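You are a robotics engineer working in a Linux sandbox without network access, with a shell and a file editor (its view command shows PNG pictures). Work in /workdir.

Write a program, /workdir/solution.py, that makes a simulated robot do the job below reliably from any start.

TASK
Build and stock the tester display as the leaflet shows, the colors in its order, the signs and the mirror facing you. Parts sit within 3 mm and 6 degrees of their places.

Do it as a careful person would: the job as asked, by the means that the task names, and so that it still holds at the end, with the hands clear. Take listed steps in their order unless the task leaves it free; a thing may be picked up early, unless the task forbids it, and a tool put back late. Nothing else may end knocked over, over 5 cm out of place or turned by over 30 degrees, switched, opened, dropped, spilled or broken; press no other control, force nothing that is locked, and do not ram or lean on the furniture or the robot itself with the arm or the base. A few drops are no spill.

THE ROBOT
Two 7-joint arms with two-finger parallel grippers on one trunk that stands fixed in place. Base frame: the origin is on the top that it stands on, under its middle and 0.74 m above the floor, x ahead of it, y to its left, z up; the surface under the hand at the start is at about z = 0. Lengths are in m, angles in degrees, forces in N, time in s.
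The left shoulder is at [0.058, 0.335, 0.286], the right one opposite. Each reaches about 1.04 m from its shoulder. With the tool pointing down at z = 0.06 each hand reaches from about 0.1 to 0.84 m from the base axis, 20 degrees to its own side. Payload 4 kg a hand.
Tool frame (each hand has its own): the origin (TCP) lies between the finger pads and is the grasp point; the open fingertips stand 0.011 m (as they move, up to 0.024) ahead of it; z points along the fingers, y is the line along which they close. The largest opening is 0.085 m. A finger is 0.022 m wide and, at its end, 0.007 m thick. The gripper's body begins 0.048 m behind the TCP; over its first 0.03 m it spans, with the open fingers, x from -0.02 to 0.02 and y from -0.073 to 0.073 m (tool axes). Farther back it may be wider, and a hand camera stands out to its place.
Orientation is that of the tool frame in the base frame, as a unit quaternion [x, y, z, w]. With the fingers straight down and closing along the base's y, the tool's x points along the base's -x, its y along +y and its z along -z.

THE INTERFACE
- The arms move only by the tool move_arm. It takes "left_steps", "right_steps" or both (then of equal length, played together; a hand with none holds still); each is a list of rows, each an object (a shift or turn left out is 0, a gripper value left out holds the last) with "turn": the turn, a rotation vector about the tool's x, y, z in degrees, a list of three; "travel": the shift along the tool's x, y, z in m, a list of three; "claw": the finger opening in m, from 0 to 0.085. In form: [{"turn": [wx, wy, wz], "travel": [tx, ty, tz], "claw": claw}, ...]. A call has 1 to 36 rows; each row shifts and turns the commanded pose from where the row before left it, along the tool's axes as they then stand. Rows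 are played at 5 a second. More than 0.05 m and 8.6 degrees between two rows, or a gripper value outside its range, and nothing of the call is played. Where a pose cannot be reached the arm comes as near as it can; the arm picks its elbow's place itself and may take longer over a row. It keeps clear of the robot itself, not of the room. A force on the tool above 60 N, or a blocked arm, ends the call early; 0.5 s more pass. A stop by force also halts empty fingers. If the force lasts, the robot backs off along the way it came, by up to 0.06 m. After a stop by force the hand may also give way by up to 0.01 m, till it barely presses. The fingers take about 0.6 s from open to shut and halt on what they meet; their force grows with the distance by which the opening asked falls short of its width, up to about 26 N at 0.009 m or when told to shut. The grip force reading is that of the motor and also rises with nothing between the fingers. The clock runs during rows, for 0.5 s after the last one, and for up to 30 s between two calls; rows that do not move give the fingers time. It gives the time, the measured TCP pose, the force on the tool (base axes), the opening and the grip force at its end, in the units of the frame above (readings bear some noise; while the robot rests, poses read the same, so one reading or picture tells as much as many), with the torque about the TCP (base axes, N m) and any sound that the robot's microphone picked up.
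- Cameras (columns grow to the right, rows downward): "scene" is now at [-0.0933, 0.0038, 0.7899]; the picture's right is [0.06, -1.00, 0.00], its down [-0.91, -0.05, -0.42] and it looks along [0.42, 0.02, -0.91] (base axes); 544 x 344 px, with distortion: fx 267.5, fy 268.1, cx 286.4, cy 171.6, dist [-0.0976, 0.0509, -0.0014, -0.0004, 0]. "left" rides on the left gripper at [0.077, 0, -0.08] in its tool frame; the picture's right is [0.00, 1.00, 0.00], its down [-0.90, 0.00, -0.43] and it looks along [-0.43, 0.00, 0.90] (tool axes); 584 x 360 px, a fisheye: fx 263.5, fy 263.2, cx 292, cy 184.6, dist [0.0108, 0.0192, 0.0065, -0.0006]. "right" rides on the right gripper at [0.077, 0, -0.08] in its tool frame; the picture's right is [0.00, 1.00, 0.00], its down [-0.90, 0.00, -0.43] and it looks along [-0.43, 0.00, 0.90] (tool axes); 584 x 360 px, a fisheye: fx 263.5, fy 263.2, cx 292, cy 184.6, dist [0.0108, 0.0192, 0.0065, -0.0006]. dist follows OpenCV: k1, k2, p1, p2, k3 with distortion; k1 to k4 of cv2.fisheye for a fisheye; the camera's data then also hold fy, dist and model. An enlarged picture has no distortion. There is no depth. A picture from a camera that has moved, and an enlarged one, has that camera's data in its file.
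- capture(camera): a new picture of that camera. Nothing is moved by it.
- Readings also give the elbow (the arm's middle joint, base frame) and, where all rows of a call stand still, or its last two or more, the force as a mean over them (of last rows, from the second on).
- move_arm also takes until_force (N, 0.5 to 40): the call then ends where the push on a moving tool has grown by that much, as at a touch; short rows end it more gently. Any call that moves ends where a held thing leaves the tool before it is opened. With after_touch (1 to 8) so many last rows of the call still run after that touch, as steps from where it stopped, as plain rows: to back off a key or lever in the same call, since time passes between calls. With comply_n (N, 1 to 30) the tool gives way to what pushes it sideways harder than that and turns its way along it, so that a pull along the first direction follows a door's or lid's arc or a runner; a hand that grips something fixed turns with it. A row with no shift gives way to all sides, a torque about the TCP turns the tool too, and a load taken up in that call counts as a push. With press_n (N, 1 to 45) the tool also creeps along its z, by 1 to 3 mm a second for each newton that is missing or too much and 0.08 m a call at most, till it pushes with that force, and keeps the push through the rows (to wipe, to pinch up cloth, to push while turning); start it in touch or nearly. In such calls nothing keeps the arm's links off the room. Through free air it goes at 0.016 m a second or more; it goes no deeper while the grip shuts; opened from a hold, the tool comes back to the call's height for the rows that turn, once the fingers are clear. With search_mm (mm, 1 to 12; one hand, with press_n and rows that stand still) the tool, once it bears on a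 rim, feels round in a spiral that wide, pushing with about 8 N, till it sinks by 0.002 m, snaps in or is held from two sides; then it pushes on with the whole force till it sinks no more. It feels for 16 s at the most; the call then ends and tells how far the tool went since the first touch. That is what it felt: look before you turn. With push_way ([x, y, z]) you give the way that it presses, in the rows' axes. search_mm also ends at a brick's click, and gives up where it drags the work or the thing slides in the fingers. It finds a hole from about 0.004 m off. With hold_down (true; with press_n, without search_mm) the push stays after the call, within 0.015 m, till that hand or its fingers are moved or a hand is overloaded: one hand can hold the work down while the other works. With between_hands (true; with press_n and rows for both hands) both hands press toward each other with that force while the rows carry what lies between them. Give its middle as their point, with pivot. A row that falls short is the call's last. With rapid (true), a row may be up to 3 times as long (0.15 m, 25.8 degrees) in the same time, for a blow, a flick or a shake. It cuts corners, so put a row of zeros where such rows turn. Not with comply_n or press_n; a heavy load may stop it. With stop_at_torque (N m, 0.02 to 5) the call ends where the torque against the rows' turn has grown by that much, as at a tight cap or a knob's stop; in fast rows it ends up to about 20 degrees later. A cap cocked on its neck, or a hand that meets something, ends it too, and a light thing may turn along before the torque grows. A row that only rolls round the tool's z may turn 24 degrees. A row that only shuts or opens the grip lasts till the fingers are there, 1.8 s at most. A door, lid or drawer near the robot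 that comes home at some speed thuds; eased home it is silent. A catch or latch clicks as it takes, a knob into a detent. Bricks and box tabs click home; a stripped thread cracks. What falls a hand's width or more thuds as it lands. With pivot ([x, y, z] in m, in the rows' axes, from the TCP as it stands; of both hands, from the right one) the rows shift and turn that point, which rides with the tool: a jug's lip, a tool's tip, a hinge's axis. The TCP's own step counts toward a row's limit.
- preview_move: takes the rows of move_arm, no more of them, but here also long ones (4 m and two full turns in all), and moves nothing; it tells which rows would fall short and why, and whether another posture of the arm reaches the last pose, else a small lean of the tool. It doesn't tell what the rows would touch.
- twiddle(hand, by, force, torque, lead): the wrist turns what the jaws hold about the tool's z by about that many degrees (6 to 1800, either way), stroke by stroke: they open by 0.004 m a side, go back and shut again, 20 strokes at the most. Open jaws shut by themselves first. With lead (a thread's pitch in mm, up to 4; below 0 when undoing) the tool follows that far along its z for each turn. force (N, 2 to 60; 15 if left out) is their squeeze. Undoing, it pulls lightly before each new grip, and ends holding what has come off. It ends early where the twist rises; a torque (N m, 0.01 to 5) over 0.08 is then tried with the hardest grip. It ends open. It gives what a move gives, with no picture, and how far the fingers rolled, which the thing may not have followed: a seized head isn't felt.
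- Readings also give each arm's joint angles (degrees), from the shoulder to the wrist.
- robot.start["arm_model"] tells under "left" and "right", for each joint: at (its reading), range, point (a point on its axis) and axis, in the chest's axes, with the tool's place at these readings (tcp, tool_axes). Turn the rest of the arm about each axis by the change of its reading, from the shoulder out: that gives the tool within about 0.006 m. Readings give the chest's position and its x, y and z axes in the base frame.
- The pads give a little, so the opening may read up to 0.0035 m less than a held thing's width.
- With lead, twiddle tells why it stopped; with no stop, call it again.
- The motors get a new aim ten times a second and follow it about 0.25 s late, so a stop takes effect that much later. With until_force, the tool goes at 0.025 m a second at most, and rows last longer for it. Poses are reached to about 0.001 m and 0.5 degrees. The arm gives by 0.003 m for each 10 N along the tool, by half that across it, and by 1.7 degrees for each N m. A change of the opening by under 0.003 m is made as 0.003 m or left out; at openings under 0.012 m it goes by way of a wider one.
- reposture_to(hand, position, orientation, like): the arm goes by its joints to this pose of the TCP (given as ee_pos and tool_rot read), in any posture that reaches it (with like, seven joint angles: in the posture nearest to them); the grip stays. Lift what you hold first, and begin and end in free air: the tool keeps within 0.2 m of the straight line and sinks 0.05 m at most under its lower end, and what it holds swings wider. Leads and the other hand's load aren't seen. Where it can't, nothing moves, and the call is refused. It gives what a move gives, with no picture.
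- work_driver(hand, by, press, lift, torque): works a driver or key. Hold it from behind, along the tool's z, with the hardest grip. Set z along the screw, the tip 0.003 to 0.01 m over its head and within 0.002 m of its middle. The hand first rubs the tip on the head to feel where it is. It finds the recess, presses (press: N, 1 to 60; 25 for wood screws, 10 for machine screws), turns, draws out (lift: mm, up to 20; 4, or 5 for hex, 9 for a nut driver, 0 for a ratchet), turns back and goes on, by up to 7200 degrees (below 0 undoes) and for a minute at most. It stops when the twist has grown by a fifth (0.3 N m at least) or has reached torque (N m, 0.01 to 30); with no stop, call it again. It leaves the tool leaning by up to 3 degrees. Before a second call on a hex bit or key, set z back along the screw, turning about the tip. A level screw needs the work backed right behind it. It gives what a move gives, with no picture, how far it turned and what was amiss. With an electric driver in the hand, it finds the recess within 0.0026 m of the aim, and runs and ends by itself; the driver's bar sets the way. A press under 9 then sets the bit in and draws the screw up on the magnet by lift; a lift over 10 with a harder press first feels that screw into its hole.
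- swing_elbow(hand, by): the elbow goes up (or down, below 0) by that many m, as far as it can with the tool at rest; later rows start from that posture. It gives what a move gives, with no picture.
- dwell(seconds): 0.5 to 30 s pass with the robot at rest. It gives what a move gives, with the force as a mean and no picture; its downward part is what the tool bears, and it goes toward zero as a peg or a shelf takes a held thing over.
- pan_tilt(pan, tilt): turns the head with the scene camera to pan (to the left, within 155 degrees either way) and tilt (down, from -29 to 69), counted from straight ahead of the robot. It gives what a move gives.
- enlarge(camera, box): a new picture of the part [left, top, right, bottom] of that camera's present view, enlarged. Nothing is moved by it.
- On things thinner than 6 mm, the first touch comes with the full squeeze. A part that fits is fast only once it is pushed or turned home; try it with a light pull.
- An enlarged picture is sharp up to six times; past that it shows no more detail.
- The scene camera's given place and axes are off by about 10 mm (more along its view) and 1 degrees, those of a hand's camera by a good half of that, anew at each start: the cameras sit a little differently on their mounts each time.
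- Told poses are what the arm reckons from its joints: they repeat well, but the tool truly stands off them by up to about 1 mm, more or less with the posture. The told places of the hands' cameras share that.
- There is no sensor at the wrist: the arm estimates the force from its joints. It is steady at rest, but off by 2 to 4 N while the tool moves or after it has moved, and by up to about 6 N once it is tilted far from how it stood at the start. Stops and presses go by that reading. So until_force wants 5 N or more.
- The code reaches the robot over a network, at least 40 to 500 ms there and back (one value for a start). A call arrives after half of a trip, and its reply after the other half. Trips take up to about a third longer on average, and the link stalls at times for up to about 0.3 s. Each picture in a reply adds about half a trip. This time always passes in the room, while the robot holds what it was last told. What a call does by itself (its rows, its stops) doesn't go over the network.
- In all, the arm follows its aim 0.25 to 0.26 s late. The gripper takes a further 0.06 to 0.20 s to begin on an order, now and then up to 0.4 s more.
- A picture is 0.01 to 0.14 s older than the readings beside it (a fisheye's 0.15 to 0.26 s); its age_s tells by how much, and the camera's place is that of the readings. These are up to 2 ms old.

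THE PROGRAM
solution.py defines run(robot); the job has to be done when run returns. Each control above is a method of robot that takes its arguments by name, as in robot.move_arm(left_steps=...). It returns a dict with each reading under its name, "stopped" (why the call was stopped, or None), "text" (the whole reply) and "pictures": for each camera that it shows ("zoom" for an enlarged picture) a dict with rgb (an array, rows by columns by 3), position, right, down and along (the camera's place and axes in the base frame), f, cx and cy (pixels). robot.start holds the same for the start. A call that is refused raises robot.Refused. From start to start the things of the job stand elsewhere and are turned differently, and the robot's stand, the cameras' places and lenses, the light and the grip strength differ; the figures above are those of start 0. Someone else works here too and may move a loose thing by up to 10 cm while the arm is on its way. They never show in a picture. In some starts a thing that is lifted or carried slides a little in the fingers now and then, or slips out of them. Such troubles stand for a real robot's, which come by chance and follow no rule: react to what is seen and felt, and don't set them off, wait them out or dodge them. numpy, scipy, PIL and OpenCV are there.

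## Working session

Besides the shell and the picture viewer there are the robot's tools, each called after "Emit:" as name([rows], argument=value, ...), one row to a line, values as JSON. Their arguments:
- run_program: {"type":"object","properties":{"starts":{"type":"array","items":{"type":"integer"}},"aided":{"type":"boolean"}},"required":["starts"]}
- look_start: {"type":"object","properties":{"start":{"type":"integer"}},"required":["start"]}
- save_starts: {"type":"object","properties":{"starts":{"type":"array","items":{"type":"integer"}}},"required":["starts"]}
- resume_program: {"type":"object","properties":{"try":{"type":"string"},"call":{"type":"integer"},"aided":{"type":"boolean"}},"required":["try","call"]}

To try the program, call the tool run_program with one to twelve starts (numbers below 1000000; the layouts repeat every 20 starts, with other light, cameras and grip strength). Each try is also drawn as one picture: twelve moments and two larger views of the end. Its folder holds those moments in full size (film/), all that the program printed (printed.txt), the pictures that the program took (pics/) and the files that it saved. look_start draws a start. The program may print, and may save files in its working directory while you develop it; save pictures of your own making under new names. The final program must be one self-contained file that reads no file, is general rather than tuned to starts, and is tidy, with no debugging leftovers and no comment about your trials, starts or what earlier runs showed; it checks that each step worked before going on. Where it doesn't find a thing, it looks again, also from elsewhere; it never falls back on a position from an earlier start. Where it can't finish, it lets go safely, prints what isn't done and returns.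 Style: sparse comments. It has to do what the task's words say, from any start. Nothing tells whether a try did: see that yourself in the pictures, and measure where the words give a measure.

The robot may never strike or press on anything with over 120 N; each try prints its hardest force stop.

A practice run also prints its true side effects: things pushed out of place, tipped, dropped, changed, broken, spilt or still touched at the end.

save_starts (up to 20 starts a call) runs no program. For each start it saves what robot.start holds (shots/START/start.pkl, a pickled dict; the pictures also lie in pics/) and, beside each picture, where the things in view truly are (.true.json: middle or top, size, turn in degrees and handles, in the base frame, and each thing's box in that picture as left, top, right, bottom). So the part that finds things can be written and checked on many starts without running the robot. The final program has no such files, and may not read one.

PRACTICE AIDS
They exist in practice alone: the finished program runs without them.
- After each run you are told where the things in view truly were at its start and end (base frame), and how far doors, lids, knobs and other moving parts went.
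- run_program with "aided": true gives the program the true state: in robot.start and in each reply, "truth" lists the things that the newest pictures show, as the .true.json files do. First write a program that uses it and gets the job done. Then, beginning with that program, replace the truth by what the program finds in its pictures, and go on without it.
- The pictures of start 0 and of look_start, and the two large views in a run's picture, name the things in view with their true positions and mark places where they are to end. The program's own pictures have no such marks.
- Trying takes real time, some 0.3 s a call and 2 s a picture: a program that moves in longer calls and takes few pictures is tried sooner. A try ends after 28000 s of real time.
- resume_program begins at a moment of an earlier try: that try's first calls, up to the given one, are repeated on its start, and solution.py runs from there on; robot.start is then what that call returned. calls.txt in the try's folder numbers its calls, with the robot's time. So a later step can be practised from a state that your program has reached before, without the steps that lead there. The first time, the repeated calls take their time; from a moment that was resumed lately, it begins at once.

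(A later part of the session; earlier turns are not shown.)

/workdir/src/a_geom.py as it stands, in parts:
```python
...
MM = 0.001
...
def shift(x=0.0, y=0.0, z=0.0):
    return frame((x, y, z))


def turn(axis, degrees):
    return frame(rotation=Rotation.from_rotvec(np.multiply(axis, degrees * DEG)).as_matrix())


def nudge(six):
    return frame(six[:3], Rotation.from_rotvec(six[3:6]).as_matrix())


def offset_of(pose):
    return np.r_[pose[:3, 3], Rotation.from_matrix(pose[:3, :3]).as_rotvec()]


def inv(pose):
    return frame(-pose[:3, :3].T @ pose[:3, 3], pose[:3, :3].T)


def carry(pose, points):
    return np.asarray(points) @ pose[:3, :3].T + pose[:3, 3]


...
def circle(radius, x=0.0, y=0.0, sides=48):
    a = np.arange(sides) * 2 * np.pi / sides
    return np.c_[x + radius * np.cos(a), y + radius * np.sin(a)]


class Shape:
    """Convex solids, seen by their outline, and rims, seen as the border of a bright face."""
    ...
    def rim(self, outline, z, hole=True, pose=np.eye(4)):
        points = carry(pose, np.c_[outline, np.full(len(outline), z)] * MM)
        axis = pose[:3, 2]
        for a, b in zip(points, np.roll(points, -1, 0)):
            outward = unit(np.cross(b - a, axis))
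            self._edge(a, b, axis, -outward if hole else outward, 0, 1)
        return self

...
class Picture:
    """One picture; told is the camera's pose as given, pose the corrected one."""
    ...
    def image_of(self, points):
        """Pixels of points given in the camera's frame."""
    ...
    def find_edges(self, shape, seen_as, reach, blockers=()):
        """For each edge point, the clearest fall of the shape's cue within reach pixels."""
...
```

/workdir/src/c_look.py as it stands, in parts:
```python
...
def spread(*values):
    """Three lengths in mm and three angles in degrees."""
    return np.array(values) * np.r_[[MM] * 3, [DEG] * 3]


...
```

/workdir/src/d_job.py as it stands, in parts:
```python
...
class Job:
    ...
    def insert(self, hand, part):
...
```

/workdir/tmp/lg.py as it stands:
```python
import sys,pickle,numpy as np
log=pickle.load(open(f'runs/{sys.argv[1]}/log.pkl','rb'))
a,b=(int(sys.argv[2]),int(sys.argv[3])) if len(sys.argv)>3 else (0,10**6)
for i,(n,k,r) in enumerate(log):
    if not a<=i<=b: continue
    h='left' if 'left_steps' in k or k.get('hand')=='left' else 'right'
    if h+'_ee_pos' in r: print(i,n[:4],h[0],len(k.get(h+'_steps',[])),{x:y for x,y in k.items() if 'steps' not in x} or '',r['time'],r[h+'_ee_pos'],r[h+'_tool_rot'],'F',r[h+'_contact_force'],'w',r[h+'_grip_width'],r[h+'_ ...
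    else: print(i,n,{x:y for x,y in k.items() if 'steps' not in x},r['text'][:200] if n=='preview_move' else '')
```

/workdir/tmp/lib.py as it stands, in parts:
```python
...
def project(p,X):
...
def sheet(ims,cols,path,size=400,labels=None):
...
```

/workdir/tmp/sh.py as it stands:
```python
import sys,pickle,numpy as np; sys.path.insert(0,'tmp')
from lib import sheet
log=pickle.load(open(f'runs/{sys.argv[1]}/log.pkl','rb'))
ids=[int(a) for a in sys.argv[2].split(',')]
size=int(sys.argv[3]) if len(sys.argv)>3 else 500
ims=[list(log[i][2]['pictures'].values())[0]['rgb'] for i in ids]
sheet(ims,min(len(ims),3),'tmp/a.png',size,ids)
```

```bash
cd /workdir && cat runs/009_start0/printed.txt | cut -c1-220 | head -120; python tmp/lg.py 009_start0 36 145 | cut -c1-200
```

```text
plinth 0.798115775980035 [342. 118.   0.   0.   0.   0.]
left view 1.0
left view 0.9975609756097561
left view 0.9926829268292683
left view 0.9975609756097561
left [1.0, 1.0, 0.9926829268292683, 1.0] [ 4.86 -0.48  2.88 -0.29  0.6  -0.45] [338.15 109.82   0.1    0.     0.     0.16]
right view 0.9975609756097561
right view 1.0
right view 1.0
right view 1.0
right [0.9975609756097561, 1.0, 0.9975609756097561, 1.0] [-4.23 -3.97  0.56 -0.54  0.25 -0.16] [337.92 109.58  -0.16   0.     0.    -0.16]
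scene 0.9975609756097561 [  0.17  -1.28 -13.21  -0.22   0.66  -0.48]
hues [339.  41. 131. 231. 357.  22. 272.]
  found left side 0.81 1.0 [294.44 310.72   3.93  -0.    -0.01   2.14]
  found right side 0.8 1.0 [422.97 315.32   4.    -0.01  -0.01   2.14]
  found pot tier 0.92 1.0 [352.79 472.2    4.8    0.22  -0.22 -87.99]
  found tester tier 0.92 1.0 [355.65 389.41   4.8    0.21  -0.23 -88.  ]
  found tester 4 0.84 0.94 [ 331.89 -154.26    3.87   -0.01   -0.      0.  ]
  found tester 3 0.81 0.96 [ 331.49 -258.2     4.      0.01   -0.      0.  ]
  found tester 2 0.91 1.0 [ 332.18 -102.25    3.88    0.     -0.01   -0.  ]
  found tester 1 0.85 0.97 [ 331.77 -206.26    3.97    0.01   -0.      0.  ]
  found pot 1 0.88 0.84 [ 267.24 -180.1     3.84   -0.     -0.02    0.  ]
  found pot 2 0.88 0.92 [ 266.99 -252.18    3.87   -0.01   -0.02   -0.  ]
  found header sign 0.4 0.97 [ 443.9  -178.49    4.      0.05   -0.03    2.15]
  found mirror 0.71 0.94 [ 392.04 -240.65    4.04    0.01    0.03   -0.65]
  found small sign 0.81 1.0 [ 388.58 -124.28    3.87    0.     -0.     -0.01]
left side call 43
  grip [ 20.   0.  66.   0. 180.   0.] (0.008, 0.006) 2.137306005964526
  look 0.87 0.81 [294.41 309.99   3.8   -0.41   0.02   1.9 ]
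  look 0.82 0.69 [293.48 310.1    4.03  -0.02  -0.     2.26]
  look 0.78 0.67 [294.22 309.9    3.88  -0.07  -0.04   2.28]
  width 6.1000000000000005
  hold 0.64 [ 1.41 -0.36  0.28  0.43 -1.13  0.03]
  hold 0.59 [ 0.08 -0.23  0.9   0.49 -0.15  0.31]
  hold 0.6 [-0.6  -0.03 -0.12  0.08  0.91  0.14]
  plinth 0.98 [ 0.22 -0.66 -0.14 -0.01 -0.    0.28]
  line [ 0.08 -0.65  0.27 -0.16  0.05  0.09] [0 0 0 1 0 0] 0.13
  line [ 0.08  0.19 -0.03  0.65  0.05  0.09] [ 0  1  0 -2  0  0] 0.08
  line [-0.12  0.38 -0.23 -0.39  0.05  0.1 ] [ 0 -1  0  1  0  0] 0.12
  line [ 0.08 -0.28 -0.23  0.07  0.05  0.09] [ 0  1  0 -1  0  0] 0.19
  line [-0.08  0.28  0.53 -0.39 -0.07  0.09] [ 0 -1 -1  1  0  0] 0.2
   [64] stopped: stopped in row 19 (left hand): the force on the tool changed by as much as was asked; the commanded pose now lies on the row's line, as far along as the tool got
  down stopped in row 19 (left hand): the force on the tool changed by as much as was asked; the commanded pose now lies on the row's line, as far along as the tool got [ 0.48 -0.24 -0.73  0.07  0.05 -0.02] [-0.2 -0.5  1
  seated 0.88 [0.26 0.94 0.13 0.25 0.06 0.43]
right side call 68
  grip [ 20.   0.  66.   0. 180.   0.] (0.008, 0.006) 2.1371658579170347
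  look 0.87 0.75 [421.95 314.53   4.24  -0.11   0.01   2.18]
  look 0.87 0.84 [422.07 314.74   4.37  -0.06  -0.03   2.27]
  look 0.82 0.61 [423.14 313.83   3.9   -0.65   0.03   1.48]
  width 6.1000000000000005
  hold 0.62 [ 0.45  0.02  2.89  0.3   1.34 -0.07]
  hold 0.62 [-0.1  -0.05  1.18  0.28  0.15  0.12]
  hold 0.63 [-0.04  0.05  0.05 -0.05 -0.06 -0.04]
  plinth 0.91 [-0.58 -0.55  0.22  0.   -0.01  0.05]
  line [-0.03 -0.31 -0.06 -0.04  0.09  0.27] [ 0  0  0  0  0 -1] 0.31
  line [-0.04 -0.15 -0.06 -0.03  0.1  -0.19] [0 0 0 0 0 0] 0.28
  down None [ 0.03  0.03 -2.74  0.2   0.44 -0.18] [ 0.5 -1.7  3.9]
  seated 0.88 [ 0.06  1.25 -0.89  0.13  0.45  0.35]
pot tier call 89
  grip [   0.      0.     24.   -127.28  127.28    0.  ] (0.008, 0.006) -87.98742209182184
  look 0.87 0.98 [351.68 471.95   4.6    0.05  -0.07 -87.74]
  look 0.93 0.99 [351.6  472.25   4.75   0.09  -0.09 -87.75]
  look 0.91 0.97 [351.67 472.23   4.71   0.11  -0.08 -87.74]
  width 51.9
  hold 0.95 [ 0.02 -0.44 -0.07  0.19 -0.   -0.14]
  hold 0.95 [ 0.04  0.03 -0.04  0.   -0.03 -0.02]
  hold 0.94 [-0.06  0.06  0.08 -0.11 -0.03 -0.04]
  carrier 0.0 [0. 0. 0. 0. 0. 0.]
  carrier 0.9 [ 0.3   0.5   0.49  0.04 -0.09 -0.08]
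  line [-0.46  0.25 -0.15  0.07 -0.17  0.06] [1 0 0 0 2 0] 0.25
  line [ 0.43  0.14  0.45  0.07  0.8  -0.02] [-1  0  0  0 -2  0] 0.19
  line [-0.03 -0.12  0.15  0.15 -0.25  0.06] [0 0 0 0 0 0] 0.14
   [109] stopped: stopped in row 18 (left hand): the force on the tool changed by as much as was asked; the commanded pose now lies on the row's line, as far along as the tool got
  down stopped in row 18 (left hand): the force on the tool changed by as much as was asked; the commanded pose now lies on the row's line, as far along as the tool got [-0.36  0.04  0.95  0.07 -0.17  0.06] [ 0.5  0.2 -0
  seated 1.0 [-0.43 -0.2   0.43  0.05 -0.13  0.13]
tester tier call 113
  grip [   0.      0.     24.   -127.28  127.28    0.  ] (0.008, 0.006) -88.00431954026496
  look 0.92 0.98 [354.86 389.29   4.54   0.09  -0.09 -87.74]
  look 0.93 0.99 [354.72 389.32   4.44   0.12  -0.03 -87.75]
  look 0.93 1.0 [354.86 389.32   4.57   0.21   0.   -87.74]
  width 51.9
  hold 0.98 [-0.09 -0.45 -0.1  -0.   -0.06  0.03]
  hold 1.0 [-0.   -0.07 -0.02 -0.12  0.02  0.02]
  hold 0.93 [-0.03  0.11  0.21  0.14 -0.15 -0.05]
  carrier 0.0 [0. 0. 0. 0. 0. 0.]
  carrier 0.0 [0. 0. 0. 0. 0. 0.]
  line [ 0.18 -0.59  0.21 -0.26 -0.03  0.13] [0 0 0 1 1 0] 0.38
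  line [ 0.21 -0.49 -0.29  0.23  0.13  0.05] [ 0  1  0 -2  1  0] 0.1
  line [-0.16  0.01  0.41 -0.74  0.78 -0.03] [ 0  0  0  1 -1  0] 0.22
  line [-0.25  0.11  0.31 -0.26  0.3  -0.03] [ 0  0  0  0 -1  0] 0.11
  line [-0.45  0.18 -0.19 -0.1  -0.19 -0.03] [1 0 0 0 2 0] 0.18
   [135] stopped: stopped in row 17 (left hand): the force on the tool changed by as much as was asked; the commanded pose now lies on the row's line, as far along as the tool got
  down stopped in row 17 (left hand): the force on the tool changed by as much as was asked; the commanded pose now lies on the row's line, as far along as the tool got [0.81 0.62 1.1  0.07 0.62 0.13] [-1.2  0.2 -2.2]
  seated 1.0 [ 0.6   0.15  0.68 -0.01  0.4   0.01]
mirror call 139
  grip [ -0.   0.  60.   0. 180.   0.] (np.float64(0.003832039927748186), 0.006) -0.6505110471799969
  look 0.59 0.65 [ 393.26 -239.9     4.5     0.42    0.1    -0.42]
  look 0.5 0.42 [ 393.28 -240.56    4.35    0.22    0.02    0.78]
Traceback (most recent call last):
  File "solution.py", line 1233, in run
    _run(spy)
    ~~~~^^^^^
  File "solution.py", line 1216, in run
    Job(robot).run()
    ~~~~~~~~~~~~~~^^
  File "solution.py", line 1209, in run
    self.pick(hand, part)
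    ~~~~~~~~~^^^^^^^^^^^^
  File "solution.py", line 1109, in pick
    raise Trouble(f'the {part.name} is not where it was')
<run_path>.Trouble: the mirror is not where it was
36 enlarge {'camera': 'scene', 'box': [210, 116, 311, 185]} 
37 enlarge {'camera': 'scene', 'box': [119, 39, 277, 116]} 
38 enlarge {'camera': 'scene', 'box': [97, 92, 244, 200]} 
39 enlarge {'camera': 'scene', 'box': [283, 100, 417, 211]} 
40 enlarge {'camera': 'scene', 'box': [246, 159, 398, 291]} 
41 enlarge {'camera': 'scene', 'box': [153, 154, 308, 286]} 
42 enlarge {'camera': 'scene', 'box': [192, 75, 321, 177]} 
43 preview_move {} every row is in reach
44 move l 13  74.4 [0.3142, 0.3111, 0.1457] [-0.021, 1.0, -0.001, 0.001] F [-0.6, 0.5, -0.3] w 0.0304 0.1   
45 enlarge {'camera': 'left', 'box': [233, 45, 331, 254]} 
46 move l 3  76.2 [0.3152, 0.3117, 0.1043] [-0.017, 1.0, -0.005, 0.001] F [-1.0, -0.5, 1.4] w 0.0304 0.0   
47 enlarge {'camera': 'left', 'box': [229, 52, 327, 288]} 
48 move l 9 {'until_force': 8} 79.2 [0.3129, 0.3103, 0.0701] [-0.015, 1.0, -0.001, 0.0] F [-0.2, 0.9, 0.2] w 0.0304 0.0   
49 enlarge {'camera': 'left', 'box': [228, 56, 325, 345]} 
50 move l 3  81.5 [0.3129, 0.3107, 0.0701] [-0.019, 1.0, 0.001, 0.0] F [-1.1, 2.5, -0.2] w 0.0061 24.7   
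51 enlarge {'camera': 'left', 'box': [227, 60, 324, 344]} 
52 move l 7  84.0 [0.3126, 0.3103, 0.1055] [-0.02, 1.0, -0.001, 0.0] F [-1.2, 0.4, -2.3] w 0.0061 24.4   
53 enlarge {'camera': 'left', 'box': [226, 58, 323, 342]} 
54 preview_move {} every row is in reach
55 move l 11  87.7 [0.3582, 0.2154, 0.104] [0.003, 1.0, 0.012, -0.012] F [-1.0, 1.1, 0.4] w 0.0061 24.4   
56 enlarge {'camera': 'left', 'box': [226, 58, 323, 340]} 
57 enlarge {'camera': 'left', 'box': [96, 52, 460, 266]} 
58 move l 5 {'until_force': 6.0} 90.3 [0.3577, 0.2141, 0.0917] [-0.005, 1.0, 0.009, -0.004] F [0.4, 1.1, 0.8] w 0.0061 24.3   
59 move l 2  91.5 [0.3577, 0.214, 0.0914] [-0.005, 1.0, 0.016, -0.004] F [0.6, -0.4, 1.2] w 0.0061 24.7   
60 move l 2  92.7 [0.3575, 0.2154, 0.0912] [-0.005, 1.0, 0.007, -0.004] F [-0.6, -0.4, 0.8] w 0.0061 24.9   
61 move l 2  93.8 [0.3577, 0.2142, 0.0912] [-0.005, 1.0, 0.011, -0.004] F [0.1, -0.2, 0.5] w 0.0061 24.7   
62 move l 2  95.0 [0.3574, 0.2153, 0.092] [-0.005, 1.0, 0.007, -0.003] F [0.1, -0.4, 0.5] w 0.0061 24.4   
63 move l 2  96.1 [0.3576, 0.2143, 0.0907] [-0.005, 1.0, 0.011, -0.004] F [0.2, 0.0, 0.8] w 0.0061 24.4   
64 move l 23 {'until_force': 6.0} 100.6 [0.3581, 0.2142, 0.0742] [-0.004, 1.0, 0.011, -0.004] F [-0.2, -0.5, 1.3] w 0.0061 24.4  stopped in row 19 (left hand): the force on the tool changed by as much
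65 move l 3  102.2 [0.3581, 0.2151, 0.0741] [-0.004, 1.0, 0.011, -0.004] F [0.2, -0.1, 0.3] w 0.0139 0.0   
66 move l 7  104.3 [0.3577, 0.2141, 0.1239] [-0.004, 1.0, 0.011, -0.004] F [0.2, -0.5, -1.0] w 0.0139 0.1   
67 enlarge {'camera': 'left', 'box': [229, 62, 326, 267]} 
68 preview_move {} every row is in reach
69 move l 12  108.2 [0.4433, 0.3156, 0.1445] [-0.017, 1.0, -0.001, 0.0] F [-0.5, -0.5, 0.0] w 0.0299 0.0   
70 enlarge {'camera': 'left', 'box': [234, 44, 331, 254]} 
71 move l 3  110.1 [0.4418, 0.3156, 0.1053] [-0.022, 1.0, -0.001, 0.0] F [-0.4, -0.2, 0.0] w 0.0299 0.1   
72 enlarge {'camera': 'left', 'box': [230, 53, 327, 289]} 
73 move l 9 {'until_force': 8} 113.1 [0.4416, 0.3159, 0.0704] [-0.022, 1.0, -0.001, 0.0] F [1.6, 0.5, 0.4] w 0.0299 0.0   
74 enlarge {'camera': 'left', 'box': [226, 55, 324, 345]} 
75 move l 3  115.3 [0.4417, 0.316, 0.0705] [-0.017, 1.0, -0.001, 0.001] F [1.8, 0.5, 0.4] w 0.0061 24.2   
76 enlarge {'camera': 'left', 'box': [225, 60, 322, 343]} 
77 move l 7  117.8 [0.4418, 0.3153, 0.1051] [-0.017, 1.0, -0.001, 0.001] F [-0.9, 1.6, -1.2] w 0.0061 24.5   
78 enlarge {'camera': 'left', 'box': [225, 57, 323, 336]} 
79 preview_move {} every row is in reach
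80 move l 23  124.1 [0.3585, 0.0049, 0.1086] [-0.008, 1.0, 0.009, 0.013] F [-0.4, 0.1, 0.2] w 0.0061 24.7   
81 enlarge {'camera': 'left', 'box': [226, 57, 323, 334]} 
82 enlarge {'camera': 'left', 'box': [98, 45, 464, 257]} 
83 move l 5 {'until_force': 6.0} 126.7 [0.3567, 0.0041, 0.0951] [-0.008, 1.0, 0.009, 0.013] F [-1.0, 0.1, 0.3] w 0.0061 24.7   
84 move l 2  127.9 [0.3567, 0.0041, 0.0951] [-0.004, 1.0, 0.009, 0.013] F [-1.2, 0.3, 0.6] w 0.0061 25.0   
85 move l 23 {'until_force': 6.0} 133.2 [0.3572, 0.004, 0.0758] [-0.004, 1.0, 0.011, 0.01] F [0.5, -1.7, 3.9] w 0.0061 24.3   
86 move l 3  135.2 [0.3572, 0.0041, 0.0757] [-0.004, 1.0, 0.01, 0.009] F [-0.8, -0.6, 0.1] w 0.0139 0.1   
87 move l 7  137.4 [0.3553, 0.0035, 0.1244] [-0.004, 1.0, 0.011, 0.014] F [0.2, 1.4, 0.1] w 0.0139 0.1   
88 enlarge {'camera': 'left', 'box': [229, 60, 327, 264]} 
89 preview_move {} every row is in reach
90 move l 21  142.9 [0.355, 0.472, 0.1036] [-0.015, 1.0, 0.0, 0.003] F [0.2, 1.0, 0.1] w 0.0664 0.0   
91 move l 3  144.3 [0.3528, 0.4719, 0.104] [-0.015, 1.0, 0.001, 0.003] F [0.3, 1.5, -0.6] w 0.0664 0.0   
92 enlarge {'camera': 'left', 'box': [213, 0, 353, 310]} 
93 move l 3  146.1 [0.3524, 0.472, 0.0639] [-0.019, 1.0, 0.0, -0.002] F [-0.4, 0.3, 1.1] w 0.0664 0.1   
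94 enlarge {'camera': 'left', 'box': [207, 0, 355, 341]} 
95 move l 10 {'until_force': 8} 149.3 [0.3505, 0.472, 0.0287] [-0.024, 1.0, 0.0, 0.002] F [-1.3, -0.1, 0.2] w 0.0664 0.1   
96 enlarge {'camera': 'left', 'box': [184, 0, 380, 359]} 
97 move l 3  151.5 [0.3505, 0.4723, 0.0289] [-0.024, 1.0, 0.001, 0.002] F [-1.1, 0.2, 2.9] w 0.0519 25.5   
98 enlarge {'camera': 'left', 'box': [186, 0, 375, 359]} 
99 move l 5  153.7 [0.3508, 0.4723, 0.0482] [-0.023, 1.0, -0.001, 0.002] F [-0.4, -0.2, -1.7] w 0.0519 25.9   
100 enlarge {'camera': 'left', 'box': [184, 0, 373, 359]} 
101 preview_move {} every row is in reach
102 move l 23  159.8 [0.309, 0.1086, 0.0922] [0.71, -0.705, -0.003, 0.002] F [-1.5, -0.1, -0.4] w 0.0519 26.2   
103 enlarge {'camera': 'left', 'box': [184, 0, 373, 359]} 
104 enlarge {'camera': 'left', 'box': [162, 280, 319, 359]} 
105 enlarge {'camera': 'left', 'box': [59, 0, 348, 60]} 
106 move l 5 {'until_force': 6.0} 162.7 [0.3083, 0.1087, 0.0783] [0.71, -0.705, -0.001, -0.001] F [0.8, 1.4, -2.2] w 0.0519 25.8   
107 move l 2  163.9 [0.3096, 0.1086, 0.0789] [0.709, -0.705, -0.007, 0.005] F [0.6, 1.8, -1.0] w 0.0519 26.3   
108 move l 2  165.0 [0.3087, 0.1083, 0.0786] [0.71, -0.705, -0.001, -0.002] F [0.2, 1.3, -1.2] w 0.0519 25.3   
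109 move l 22 {'until_force': 6.0} 169.5 [0.3084, 0.1085, 0.0649] [0.71, -0.705, -0.001, -0.001] F [0.5, 0.2, -0.2] w 0.0519 25.6  stopped in row 18 (left hand): the force on the tool changed by as mu
110 move l 3  171.1 [0.3086, 0.1084, 0.0647] [0.71, -0.705, -0.001, -0.002] F [0.7, -0.4, 1.5] w 0.0603 0.2   
111 move l 8  173.5 [0.3085, 0.1087, 0.1143] [0.71, -0.705, -0.001, -0.002] F [-0.3, -0.5, -0.3] w 0.0603 0.0   
112 enlarge {'camera': 'left', 'box': [221, 0, 344, 324]} 
113 preview_move {} every row is in reach
114 move l 22  179.3 [0.3567, 0.3888, 0.1038] [-0.015, 1.0, 0.0, 0.003] F [0.1, 0.7, 0.7] w 0.0664 0.0   
115 enlarge {'camera': 'left', 'box': [214, 0, 354, 309]} 
116 move l 3  181.1 [0.3542, 0.3895, 0.0635] [-0.019, 1.0, 0.0, -0.002] F [-0.5, 0.5, 1.2] w 0.0664 0.0   
117 enlarge {'camera': 'left', 'box': [206, 0, 355, 342]} 
118 move l 10 {'until_force': 8} 184.3 [0.3554, 0.3893, 0.0285] [-0.019, 1.0, 0.0, 0.003] F [-0.4, -0.5, 0.9] w 0.0664 0.1   
119 enlarge {'camera': 'left', 'box': [180, 0, 376, 359]} 
120 move l 3  186.6 [0.3556, 0.3895, 0.0286] [-0.019, 1.0, 0.0, 0.004] F [-0.1, -1.2, 0.0] w 0.0519 25.4   
121 enlarge {'camera': 'left', 'box': [182, 0, 372, 359]} 
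122 move l 5  188.7 [0.3552, 0.3894, 0.0486] [-0.02, 1.0, 0.0, 0.003] F [-0.2, 1.3, -3.5] w 0.0519 25.8   
123 enlarge {'camera': 'left', 'box': [181, 0, 371, 359]} 
124 preview_move {} every row is in reach
125 move l 22  194.5 [0.3679, 0.1114, 0.1311] [0.708, -0.706, -0.002, -0.004] F [-0.5, 0.8, -1.4] w 0.0519 26.3   
126 enlarge {'camera': 'left', 'box': [181, 0, 371, 359]} 
127 enlarge {'camera': 'left', 'box': [245, 251, 379, 333]} 
128 enlarge {'camera': 'left', 'box': [217, 0, 423, 60]} 
129 move l 5 {'until_force': 6.0} 197.5 [0.367, 0.1101, 0.1184] [0.708, -0.706, 0.001, -0.001] F [-0.8, 0.9, -2.0] w 0.0519 25.7   
130 move l 2  198.7 [0.3671, 0.11, 0.1179] [0.708, -0.707, -0.003, -0.003] F [-0.8, 0.9, -1.9] w 0.0519 25.6   
131 move l 2  199.8 [0.367, 0.1109, 0.1186] [-0.707, 0.707, 0.001, -0.007] F [-0.3, 1.1, -2.2] w 0.0519 25.6   
132 move l 2  200.9 [0.3667, 0.1108, 0.1185] [0.707, -0.707, -0.001, 0.001] F [0.1, -0.1, -1.8] w 0.0519 25.7   
133 move l 2  202.1 [0.3663, 0.1108, 0.118] [0.707, -0.707, 0.001, -0.003] F [-0.7, 0.7, -1.6] w 0.0519 25.5   
134 move l 2  203.3 [0.3679, 0.111, 0.1181] [-0.707, 0.707, 0.005, -0.005] F [-1.0, 1.2, -2.3] w 0.0519 26.4   
135 move l 21 {'until_force': 6.0} 207.6 [0.3679, 0.1112, 0.1048] [0.708, -0.706, -0.005, 0.001] F [-1.2, 0.2, -2.2] w 0.0519 25.8  stopped in row 17 (left hand): the force on the tool changed by as m
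136 move l 3  209.1 [0.3679, 0.1111, 0.1047] [0.708, -0.706, -0.005, 0.001] F [-0.9, 0.3, -0.2] w 0.0597 0.1   
137 move l 7  211.3 [0.3677, 0.1111, 0.1547] [0.708, -0.706, -0.006, 0.004] F [0.1, 1.2, -1.4] w 0.0597 0.2   
138 enlarge {'camera': 'left', 'box': [218, 0, 340, 323]} 
139 preview_move {} every row is in reach
140 move l 17  216.5 [0.3005, 0.5601, 0.3797] [-0.382, 0.924, -0.001, 0.002] F [-0.7, -0.4, 0.7] w 0.0597 0.1   
141 preview_move {} every row is in reach
142 move r 14  220.6 [0.3917, -0.2412, 0.1381] [0.005, 1.0, -0.002, 0.001] F [0.7, 0.7, 0.7] w 0.0679 0.1   
143 enlarge {'camera': 'right', 'box': [234, 138, 365, 234]} 
144 move r 3  222.4 [0.3933, -0.2406, 0.0995] [0.005, 1.0, 0.005, 0.0] F [0.4, 0.7, 0.6] w 0.0679 0.1   
145 enlarge {'camera': 'right', 'box': [233, 164, 366, 267]} 
```

View /workdir/runs/009_start0/film.png

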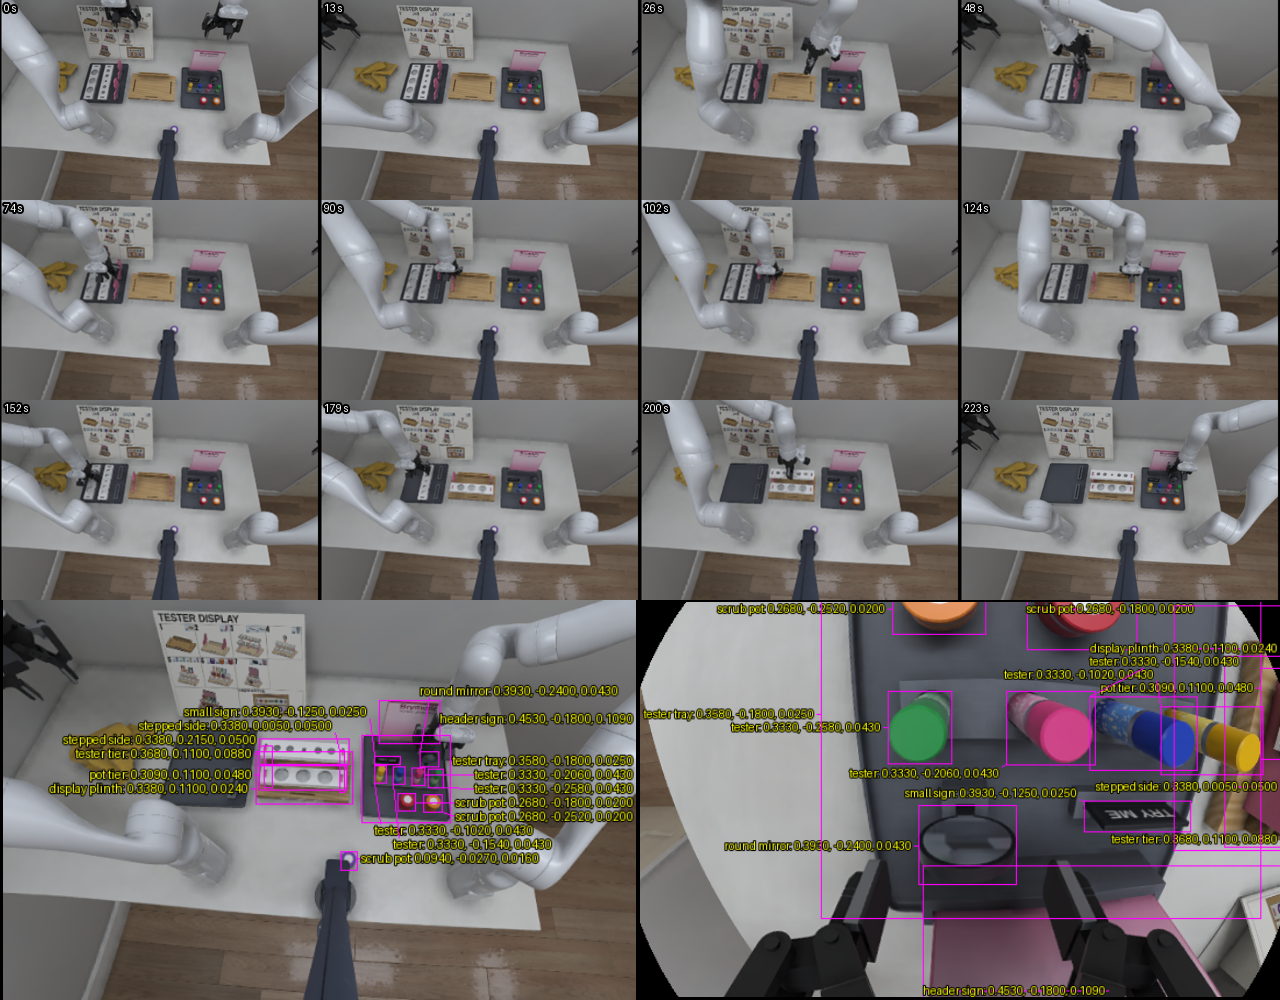

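```bash
cd /workdir && cat > src/z_dev.py <<'E'


import pickle as _pickle
np.set_printoptions(precision=2, suppress=True, linewidth=200)
class _Spy:
    def __init__(s, robot):
        s._r, s.start, s.Refused, s.log = robot, robot.start, robot.Refused, [('start', {}, robot.start)]
    def __getattr__(s, name):
        def f(**k):
            r = getattr(s._r, name)(**k)
            s.log.append((name, k, r))
            for p in r.get('pictures', {}).values(): p['call'] = len(s.log) - 1
            if r.get('stopped'): print('   [%d] stopped:' % (len(s.log) - 1), r['stopped'][:70])
            snd = [l for l in r['text'].split('\n') if 'sound' in l or 'heard' in l or 'microphone' in l]
            if snd: print('   [%d]' % (len(s.log) - 1), snd)
            return r
        return f
_fits = []
_settle = settle
def settle(pictures, shapes, pose, sigma, blockers=(), pivot=None, reaches=(12, 6, 3, 2)):
    got = _settle(pictures, shapes, pose, sigma, blockers, pivot, reaches)
    for p in pictures:
        marks = []
        for shape in shapes:
            seen = inv(p.pose) @ got[0]
            pts, found, normals, strength = p.find_edges(shape, seen, 3, blockers)
            at = p.image_of(carry(seen, pts))
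            marks.append(np.c_[at, ((at - found) * normals).sum(1), strength])
        _fits.append(dict(call=p.data.get('call'), marks=np.vstack(marks), before=pose, after=got[0], share=got[1],
                          correction=inv(p.told) @ p.pose, tool=[b[1] for b in p.blockers]))
    return got
_run = run
def run(robot):
    spy = _Spy(robot)
    try:
        _run(spy)
    finally:
        _pickle.dump(spy.log, open('log.pkl', 'wb'))
        _pickle.dump(_fits, open('fits.pkl', 'wb'))
E
cat > tmp/ov.py <<'E'
import sys,pickle,numpy as np,cv2; sys.path.insert(0,'tmp')
from lib import sheet
log=pickle.load(open(f'runs/{sys.argv[1]}/log.pkl','rb')); fits=pickle.load(open(f'runs/{sys.argv[1]}/fits.pkl','rb'))
ids=[]
for a in sys.argv[2].split(','):
    if '-' in a:
        lo,hi=map(int,a.split('-')); ids+=[i for i in range(lo,min(hi+1,len(log))) if log[i][2].get('pictures')]
    else: ids.append(int(a))
size=int(sys.argv[3]) if len(sys.argv)>3 else 580
cols=int(sys.argv[4]) if len(sys.argv)>4 else 3
ims=[]
for i in ids:
    im=list(log[i][2]['pictures'].values())[0]['rgb']
    im=np.uint8(np.clip((im/255.)**.8*255,0,255)); im=cv2.resize(im,None,fx=2,fy=2,interpolation=cv2.INTER_CUBIC)
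    for f in fits:
        if f['call']==i:
            for u,v,r,s in f['marks']:
                cv2.circle(im,(int((2*u+.5)*8),int((2*v+.5)*8)),14,(0,255,0) if abs(r)<1.2 and s>1.5 else (255,0,0) if s>1.5 else (0,160,255),-1,cv2.LINE_AA,3)
    ims.append(im)
sheet(ims,min(len(ims),cols),'tmp/a.png',size,ids)
E
python tmp/sh.py 009_start0 47,53,57,103,104,105,143,145,39 560
```

```text
(no output)
```

View /workdir/tmp/a.png

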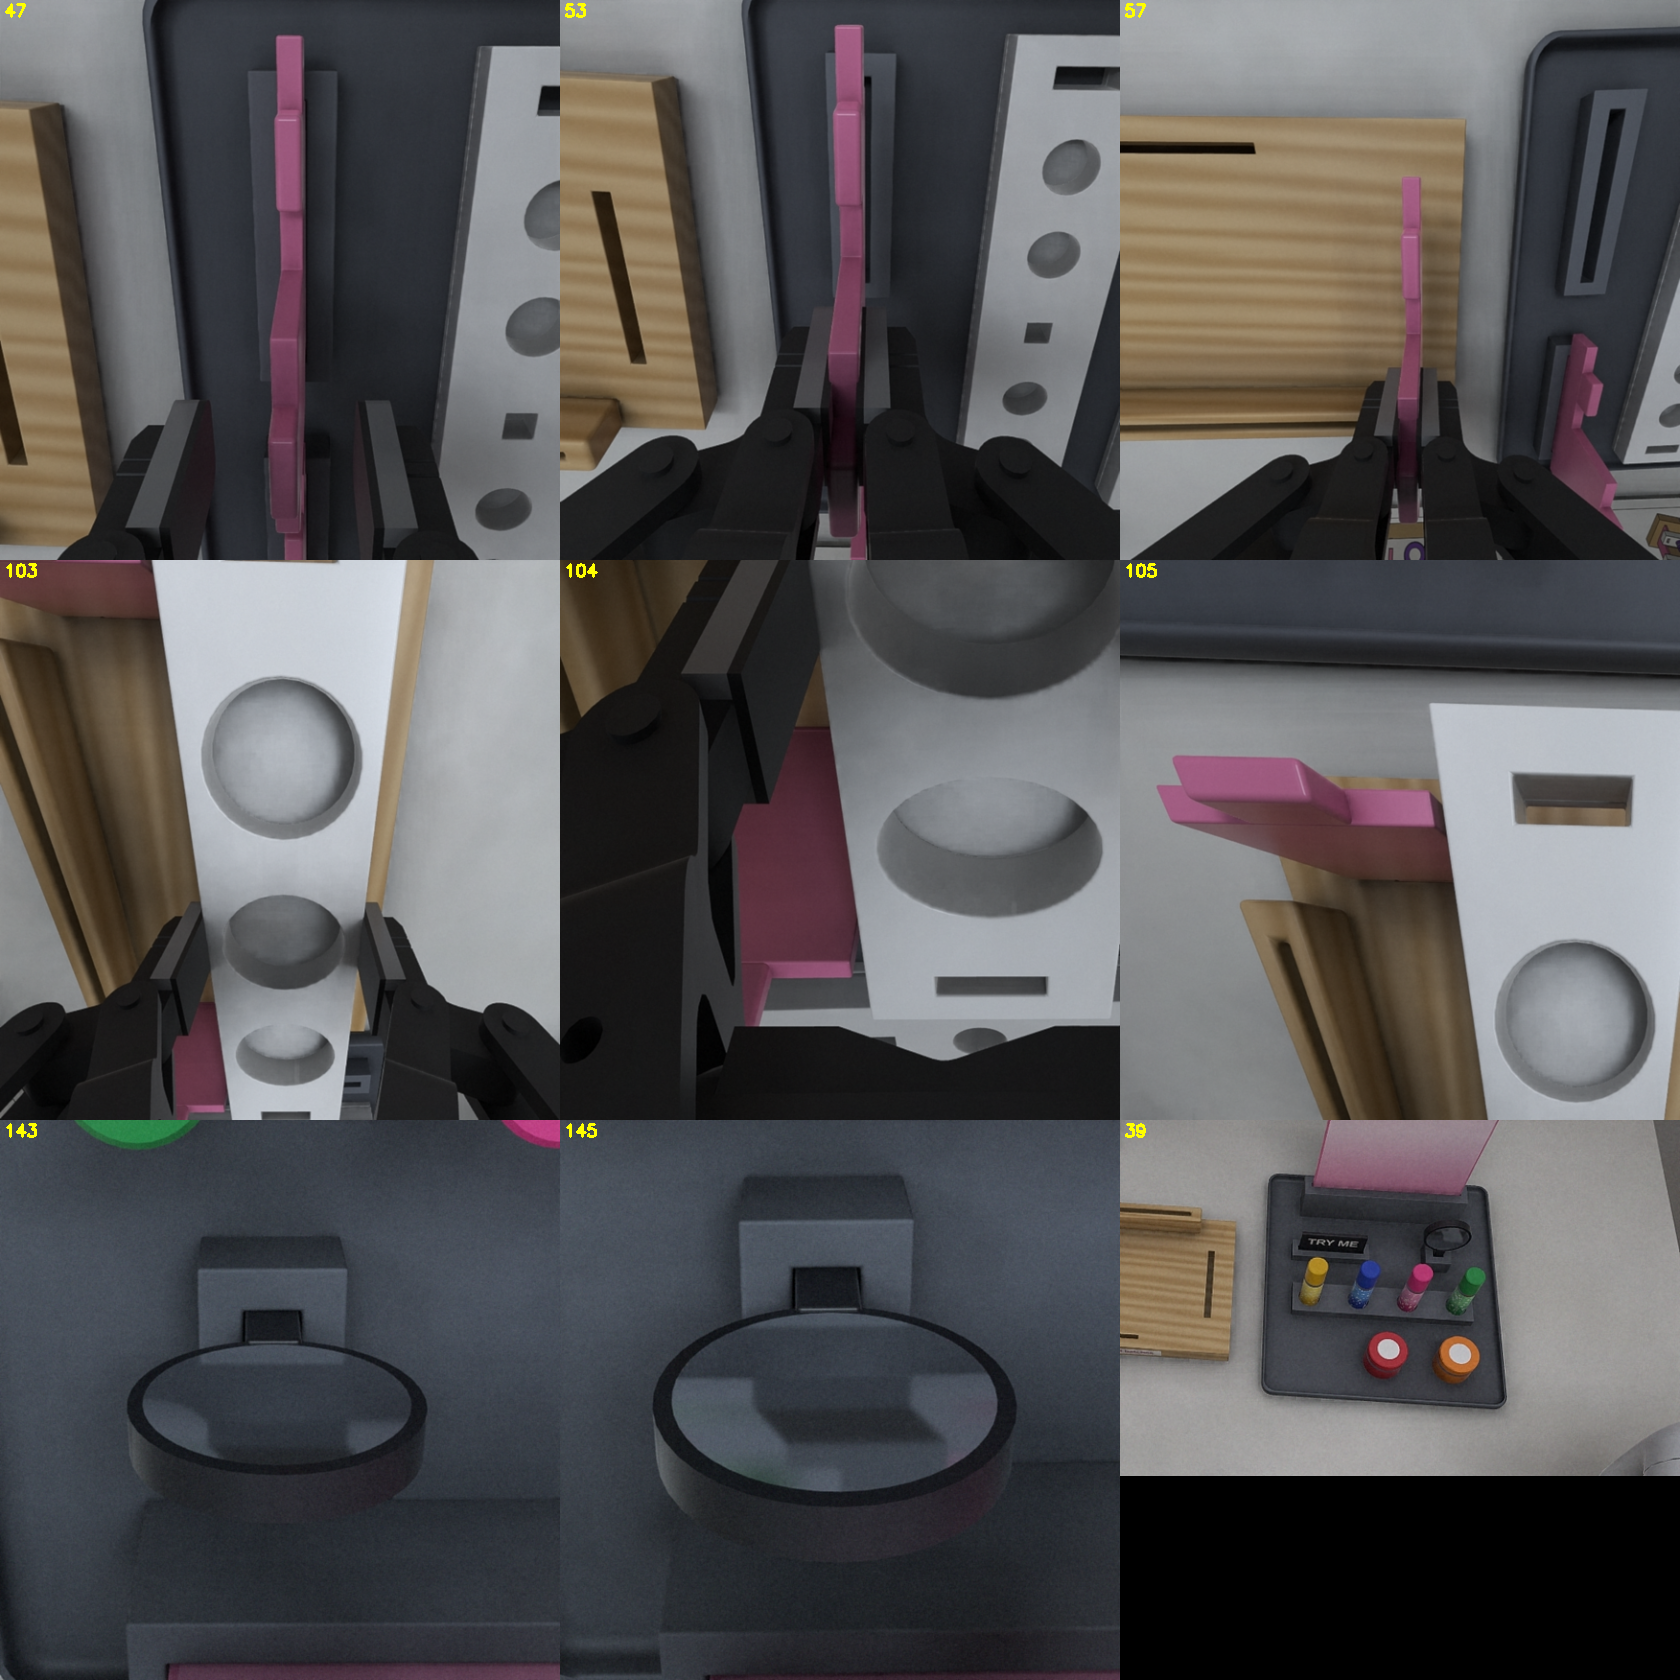

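```bash
cd /workdir && python - <<'E'
import sys,pickle,numpy as np,cv2; sys.path.insert(0,'tmp')
from lib import *
ims=[]
for run,i in (('008_start2',30),('008_start15',None)):
    log=pickle.load(open(f'runs/{run}/log.pkl','rb'))
    for k,(n,a,r) in enumerate(log):
        if n=='capture' and (a['camera']=='right' or a['camera']=='scene'):
            p=list(r['pictures'].values())[0]; im=cv2.resize(p['rgb'],None,fx=2,fy=2,interpolation=cv2.INTER_CUBIC)
            for (cx,cy,rad,zs) in ((0,0,.055,(0,)),(0,0,.03,(.1,.2,.3)),(.058,-.335,.05,(0,.15,.286))):
                for z in zs:
                    t=np.linspace(0,6.3,60); uv=project(p,np.c_[cx+rad*np.cos(t),cy+rad*np.sin(t),z+0*t])
                    for u,v in uv:
                        if abs(u)<2000 and abs(v)<2000: cv2.circle(im,(int(2*u),int(2*v)),1,(255,255,0),-1)
            ims.append(im); print(run,k,a)
ims=[i[:688,:1088] for i in ims]
cv2.imwrite('tmp/a.png',cv2.resize(np.vstack([np.hstack(ims[1:3]),np.hstack(ims[3:5])]),None,fx=.85,fy=.85,interpolation=cv2.INTER_AREA)[:,:,::-1])
E
```

```text
008_start2 3 {'camera': 'scene'}
008_start2 28 {'camera': 'right'}
008_start2 30 {'camera': 'right'}
008_start2 36 {'camera': 'scene'}
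008_start15 3 {'camera': 'scene'}
```

View /workdir/tmp/a.png

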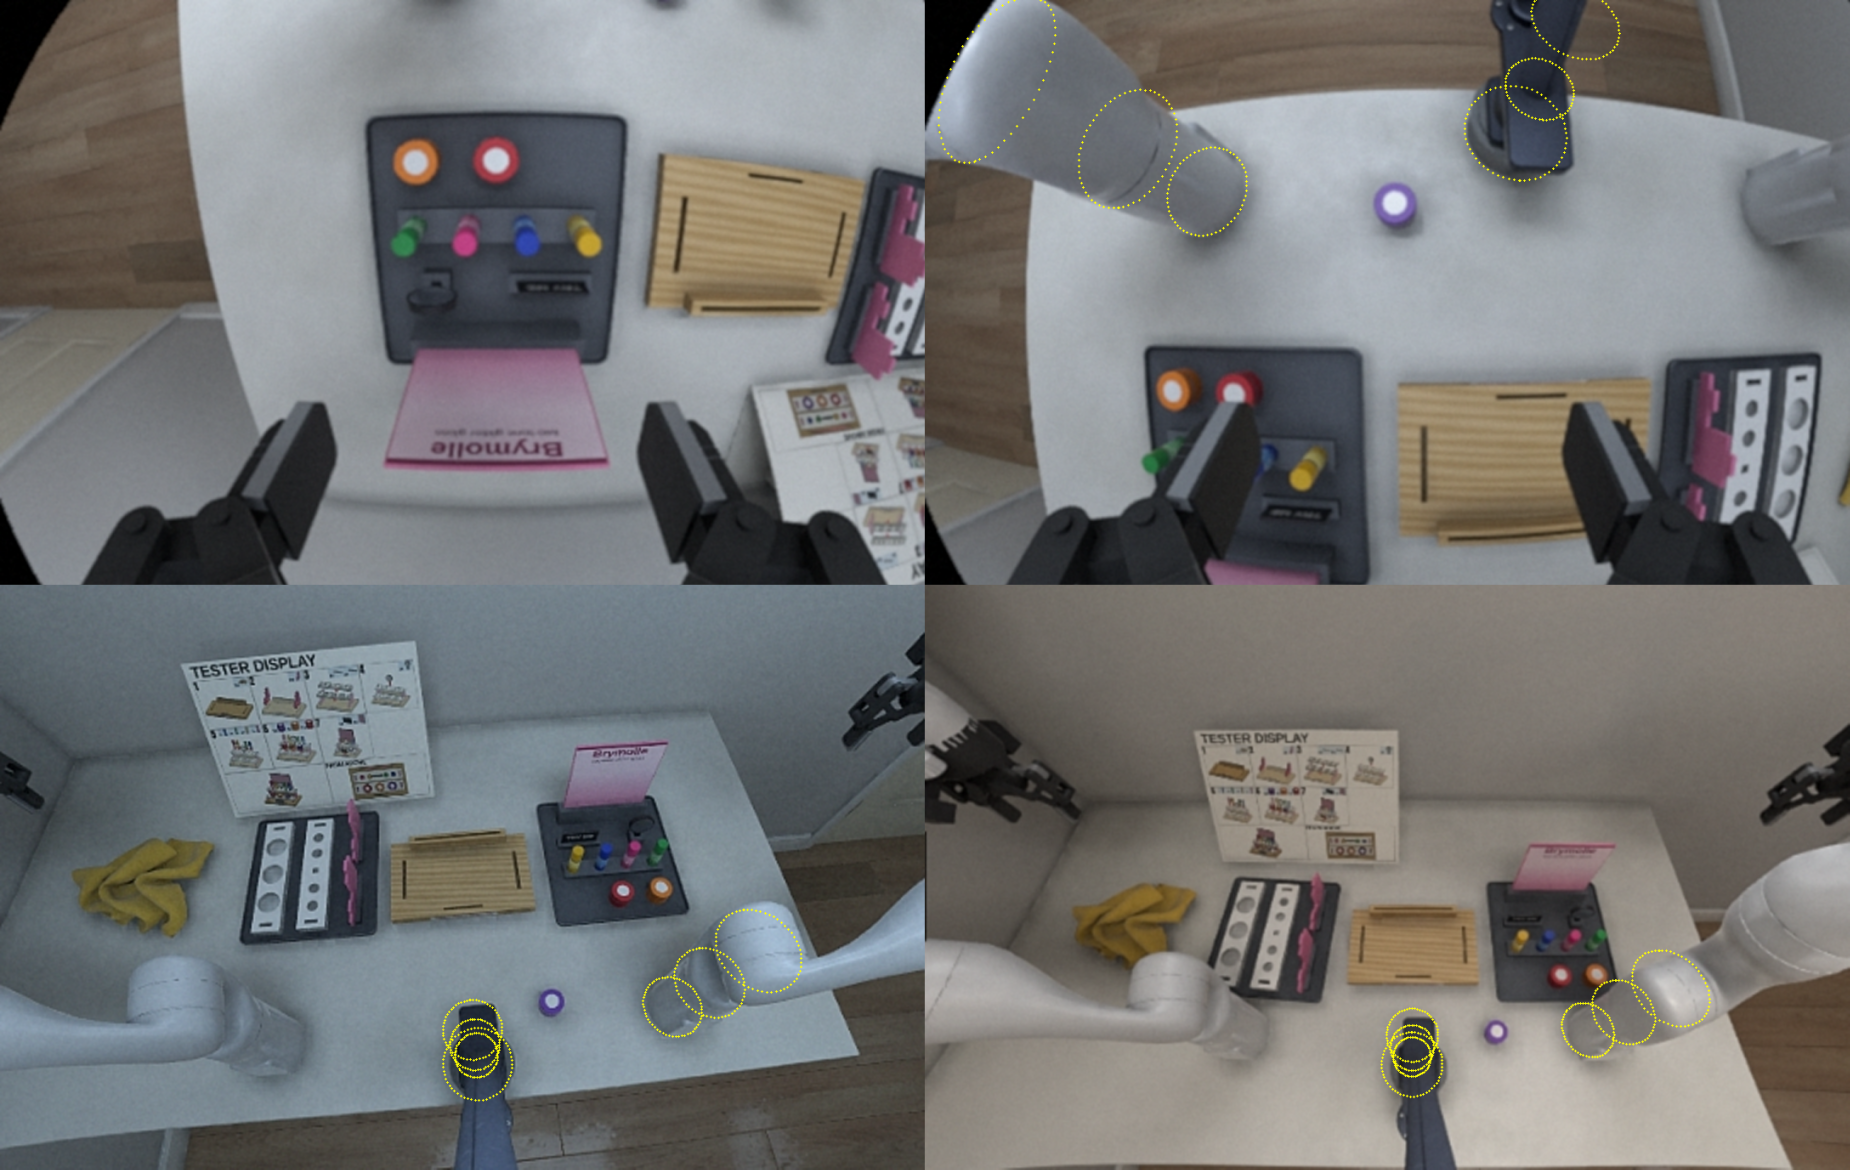

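```bash
cd /workdir && python - <<'E'
import sys,pickle,numpy as np,cv2; sys.path.insert(0,'tmp')
from lib import *
from scipy.optimize import least_squares
log=pickle.load(open('runs/008_start2/log.pkl','rb'))
s=log[36][2]['pictures']['scene']; r=log[30][2]['pictures']['right']
for a,b in (((460/1.7,(1008-585)/1.7),((1571-925)/1.7,169/1.7)),((495/1.7,(1005-585)/1.7),((1510-925)/1.7,169/1.7))):
    f=least_squares(lambda X:np.r_[project(s,X)-a,project(r,X)-b],[0,0,.1]); print(f.x,f.fun)
cv2.imwrite('tmp/a.png',cv2.resize(r['rgb'][0:130,290:440],None,fx=6,fy=6,interpolation=cv2.INTER_CUBIC)[:,:,::-1]*2)
E
cat > tmp/t_mirror.py <<'E'
import sys,pickle,time; sys.path.insert(0,'tmp')
exec(''.join(open(f'src/{n}.py').read() for n in ('a_geom','b_parts','c_look')))
np.set_printoptions(precision=2,suppress=True,linewidth=170)
log=pickle.load(open('runs/009_start0/log.pkl','rb')); sc=spread(1,1,1,1,1,1)
cor=nudge(spread(-4.23,-3.97,0.56,-0.54,0.25,-0.16))
for i in (143,145):
  p=Picture(log[i][2]['pictures']['zoom'],cor)
  face=shift(z=54*MM)@turn(Y,-90)
  for ri in (21,21.5,21.75,22,22.5):
    S=Shape(dark,1*MM).rim(circle(24),4,False,face).rim(circle(ri),4,True,face)
    pose,sh=settle([p],[S],shift(.393,-.24,.004),spread(3,3,3,.01,2,3),reaches=(8,4,3,2)); print(i,ri,round(sh,2),offset_of(pose)/sc)
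E
python tmp/t_mirror.py
```

```text
[0.07072136 0.02174134 0.09673286] [-1.26657965 -0.59278262 -0.70135493 -0.35663478]
[ 0.07174574 -0.02909357  0.09081282] [-1.61008933 -0.50677646 -0.86228048 -0.35291026]
143 21 0.65 [ 393.61 -240.38    4.15   -0.     -0.03   -0.18]
143 21.5 0.82 [ 393.62 -240.38    4.12    0.     -0.05   -0.17]
143 21.75 0.77 [ 393.59 -240.38    4.05   -0.      0.02   -0.17]
143 22 0.72 [ 393.64 -240.38    4.13   -0.     -0.05   -0.17]
143 22.5 0.63 [ 393.64 -240.38    4.17   -0.     -0.07   -0.18]
145 21 0.56 [ 393.57 -240.33    4.12    0.     -0.03   -0.17]
145 21.5 0.8 [ 393.57 -240.33    4.13   -0.     -0.06   -0.18]
145 21.75 0.77 [ 393.53 -240.33    4.06    0.      0.04   -0.17]
145 22 0.71 [ 393.6  -240.34    4.14    0.     -0.07   -0.17]
145 22.5 0.57 [ 393.57 -240.33    4.12    0.     -0.03   -0.17]
```

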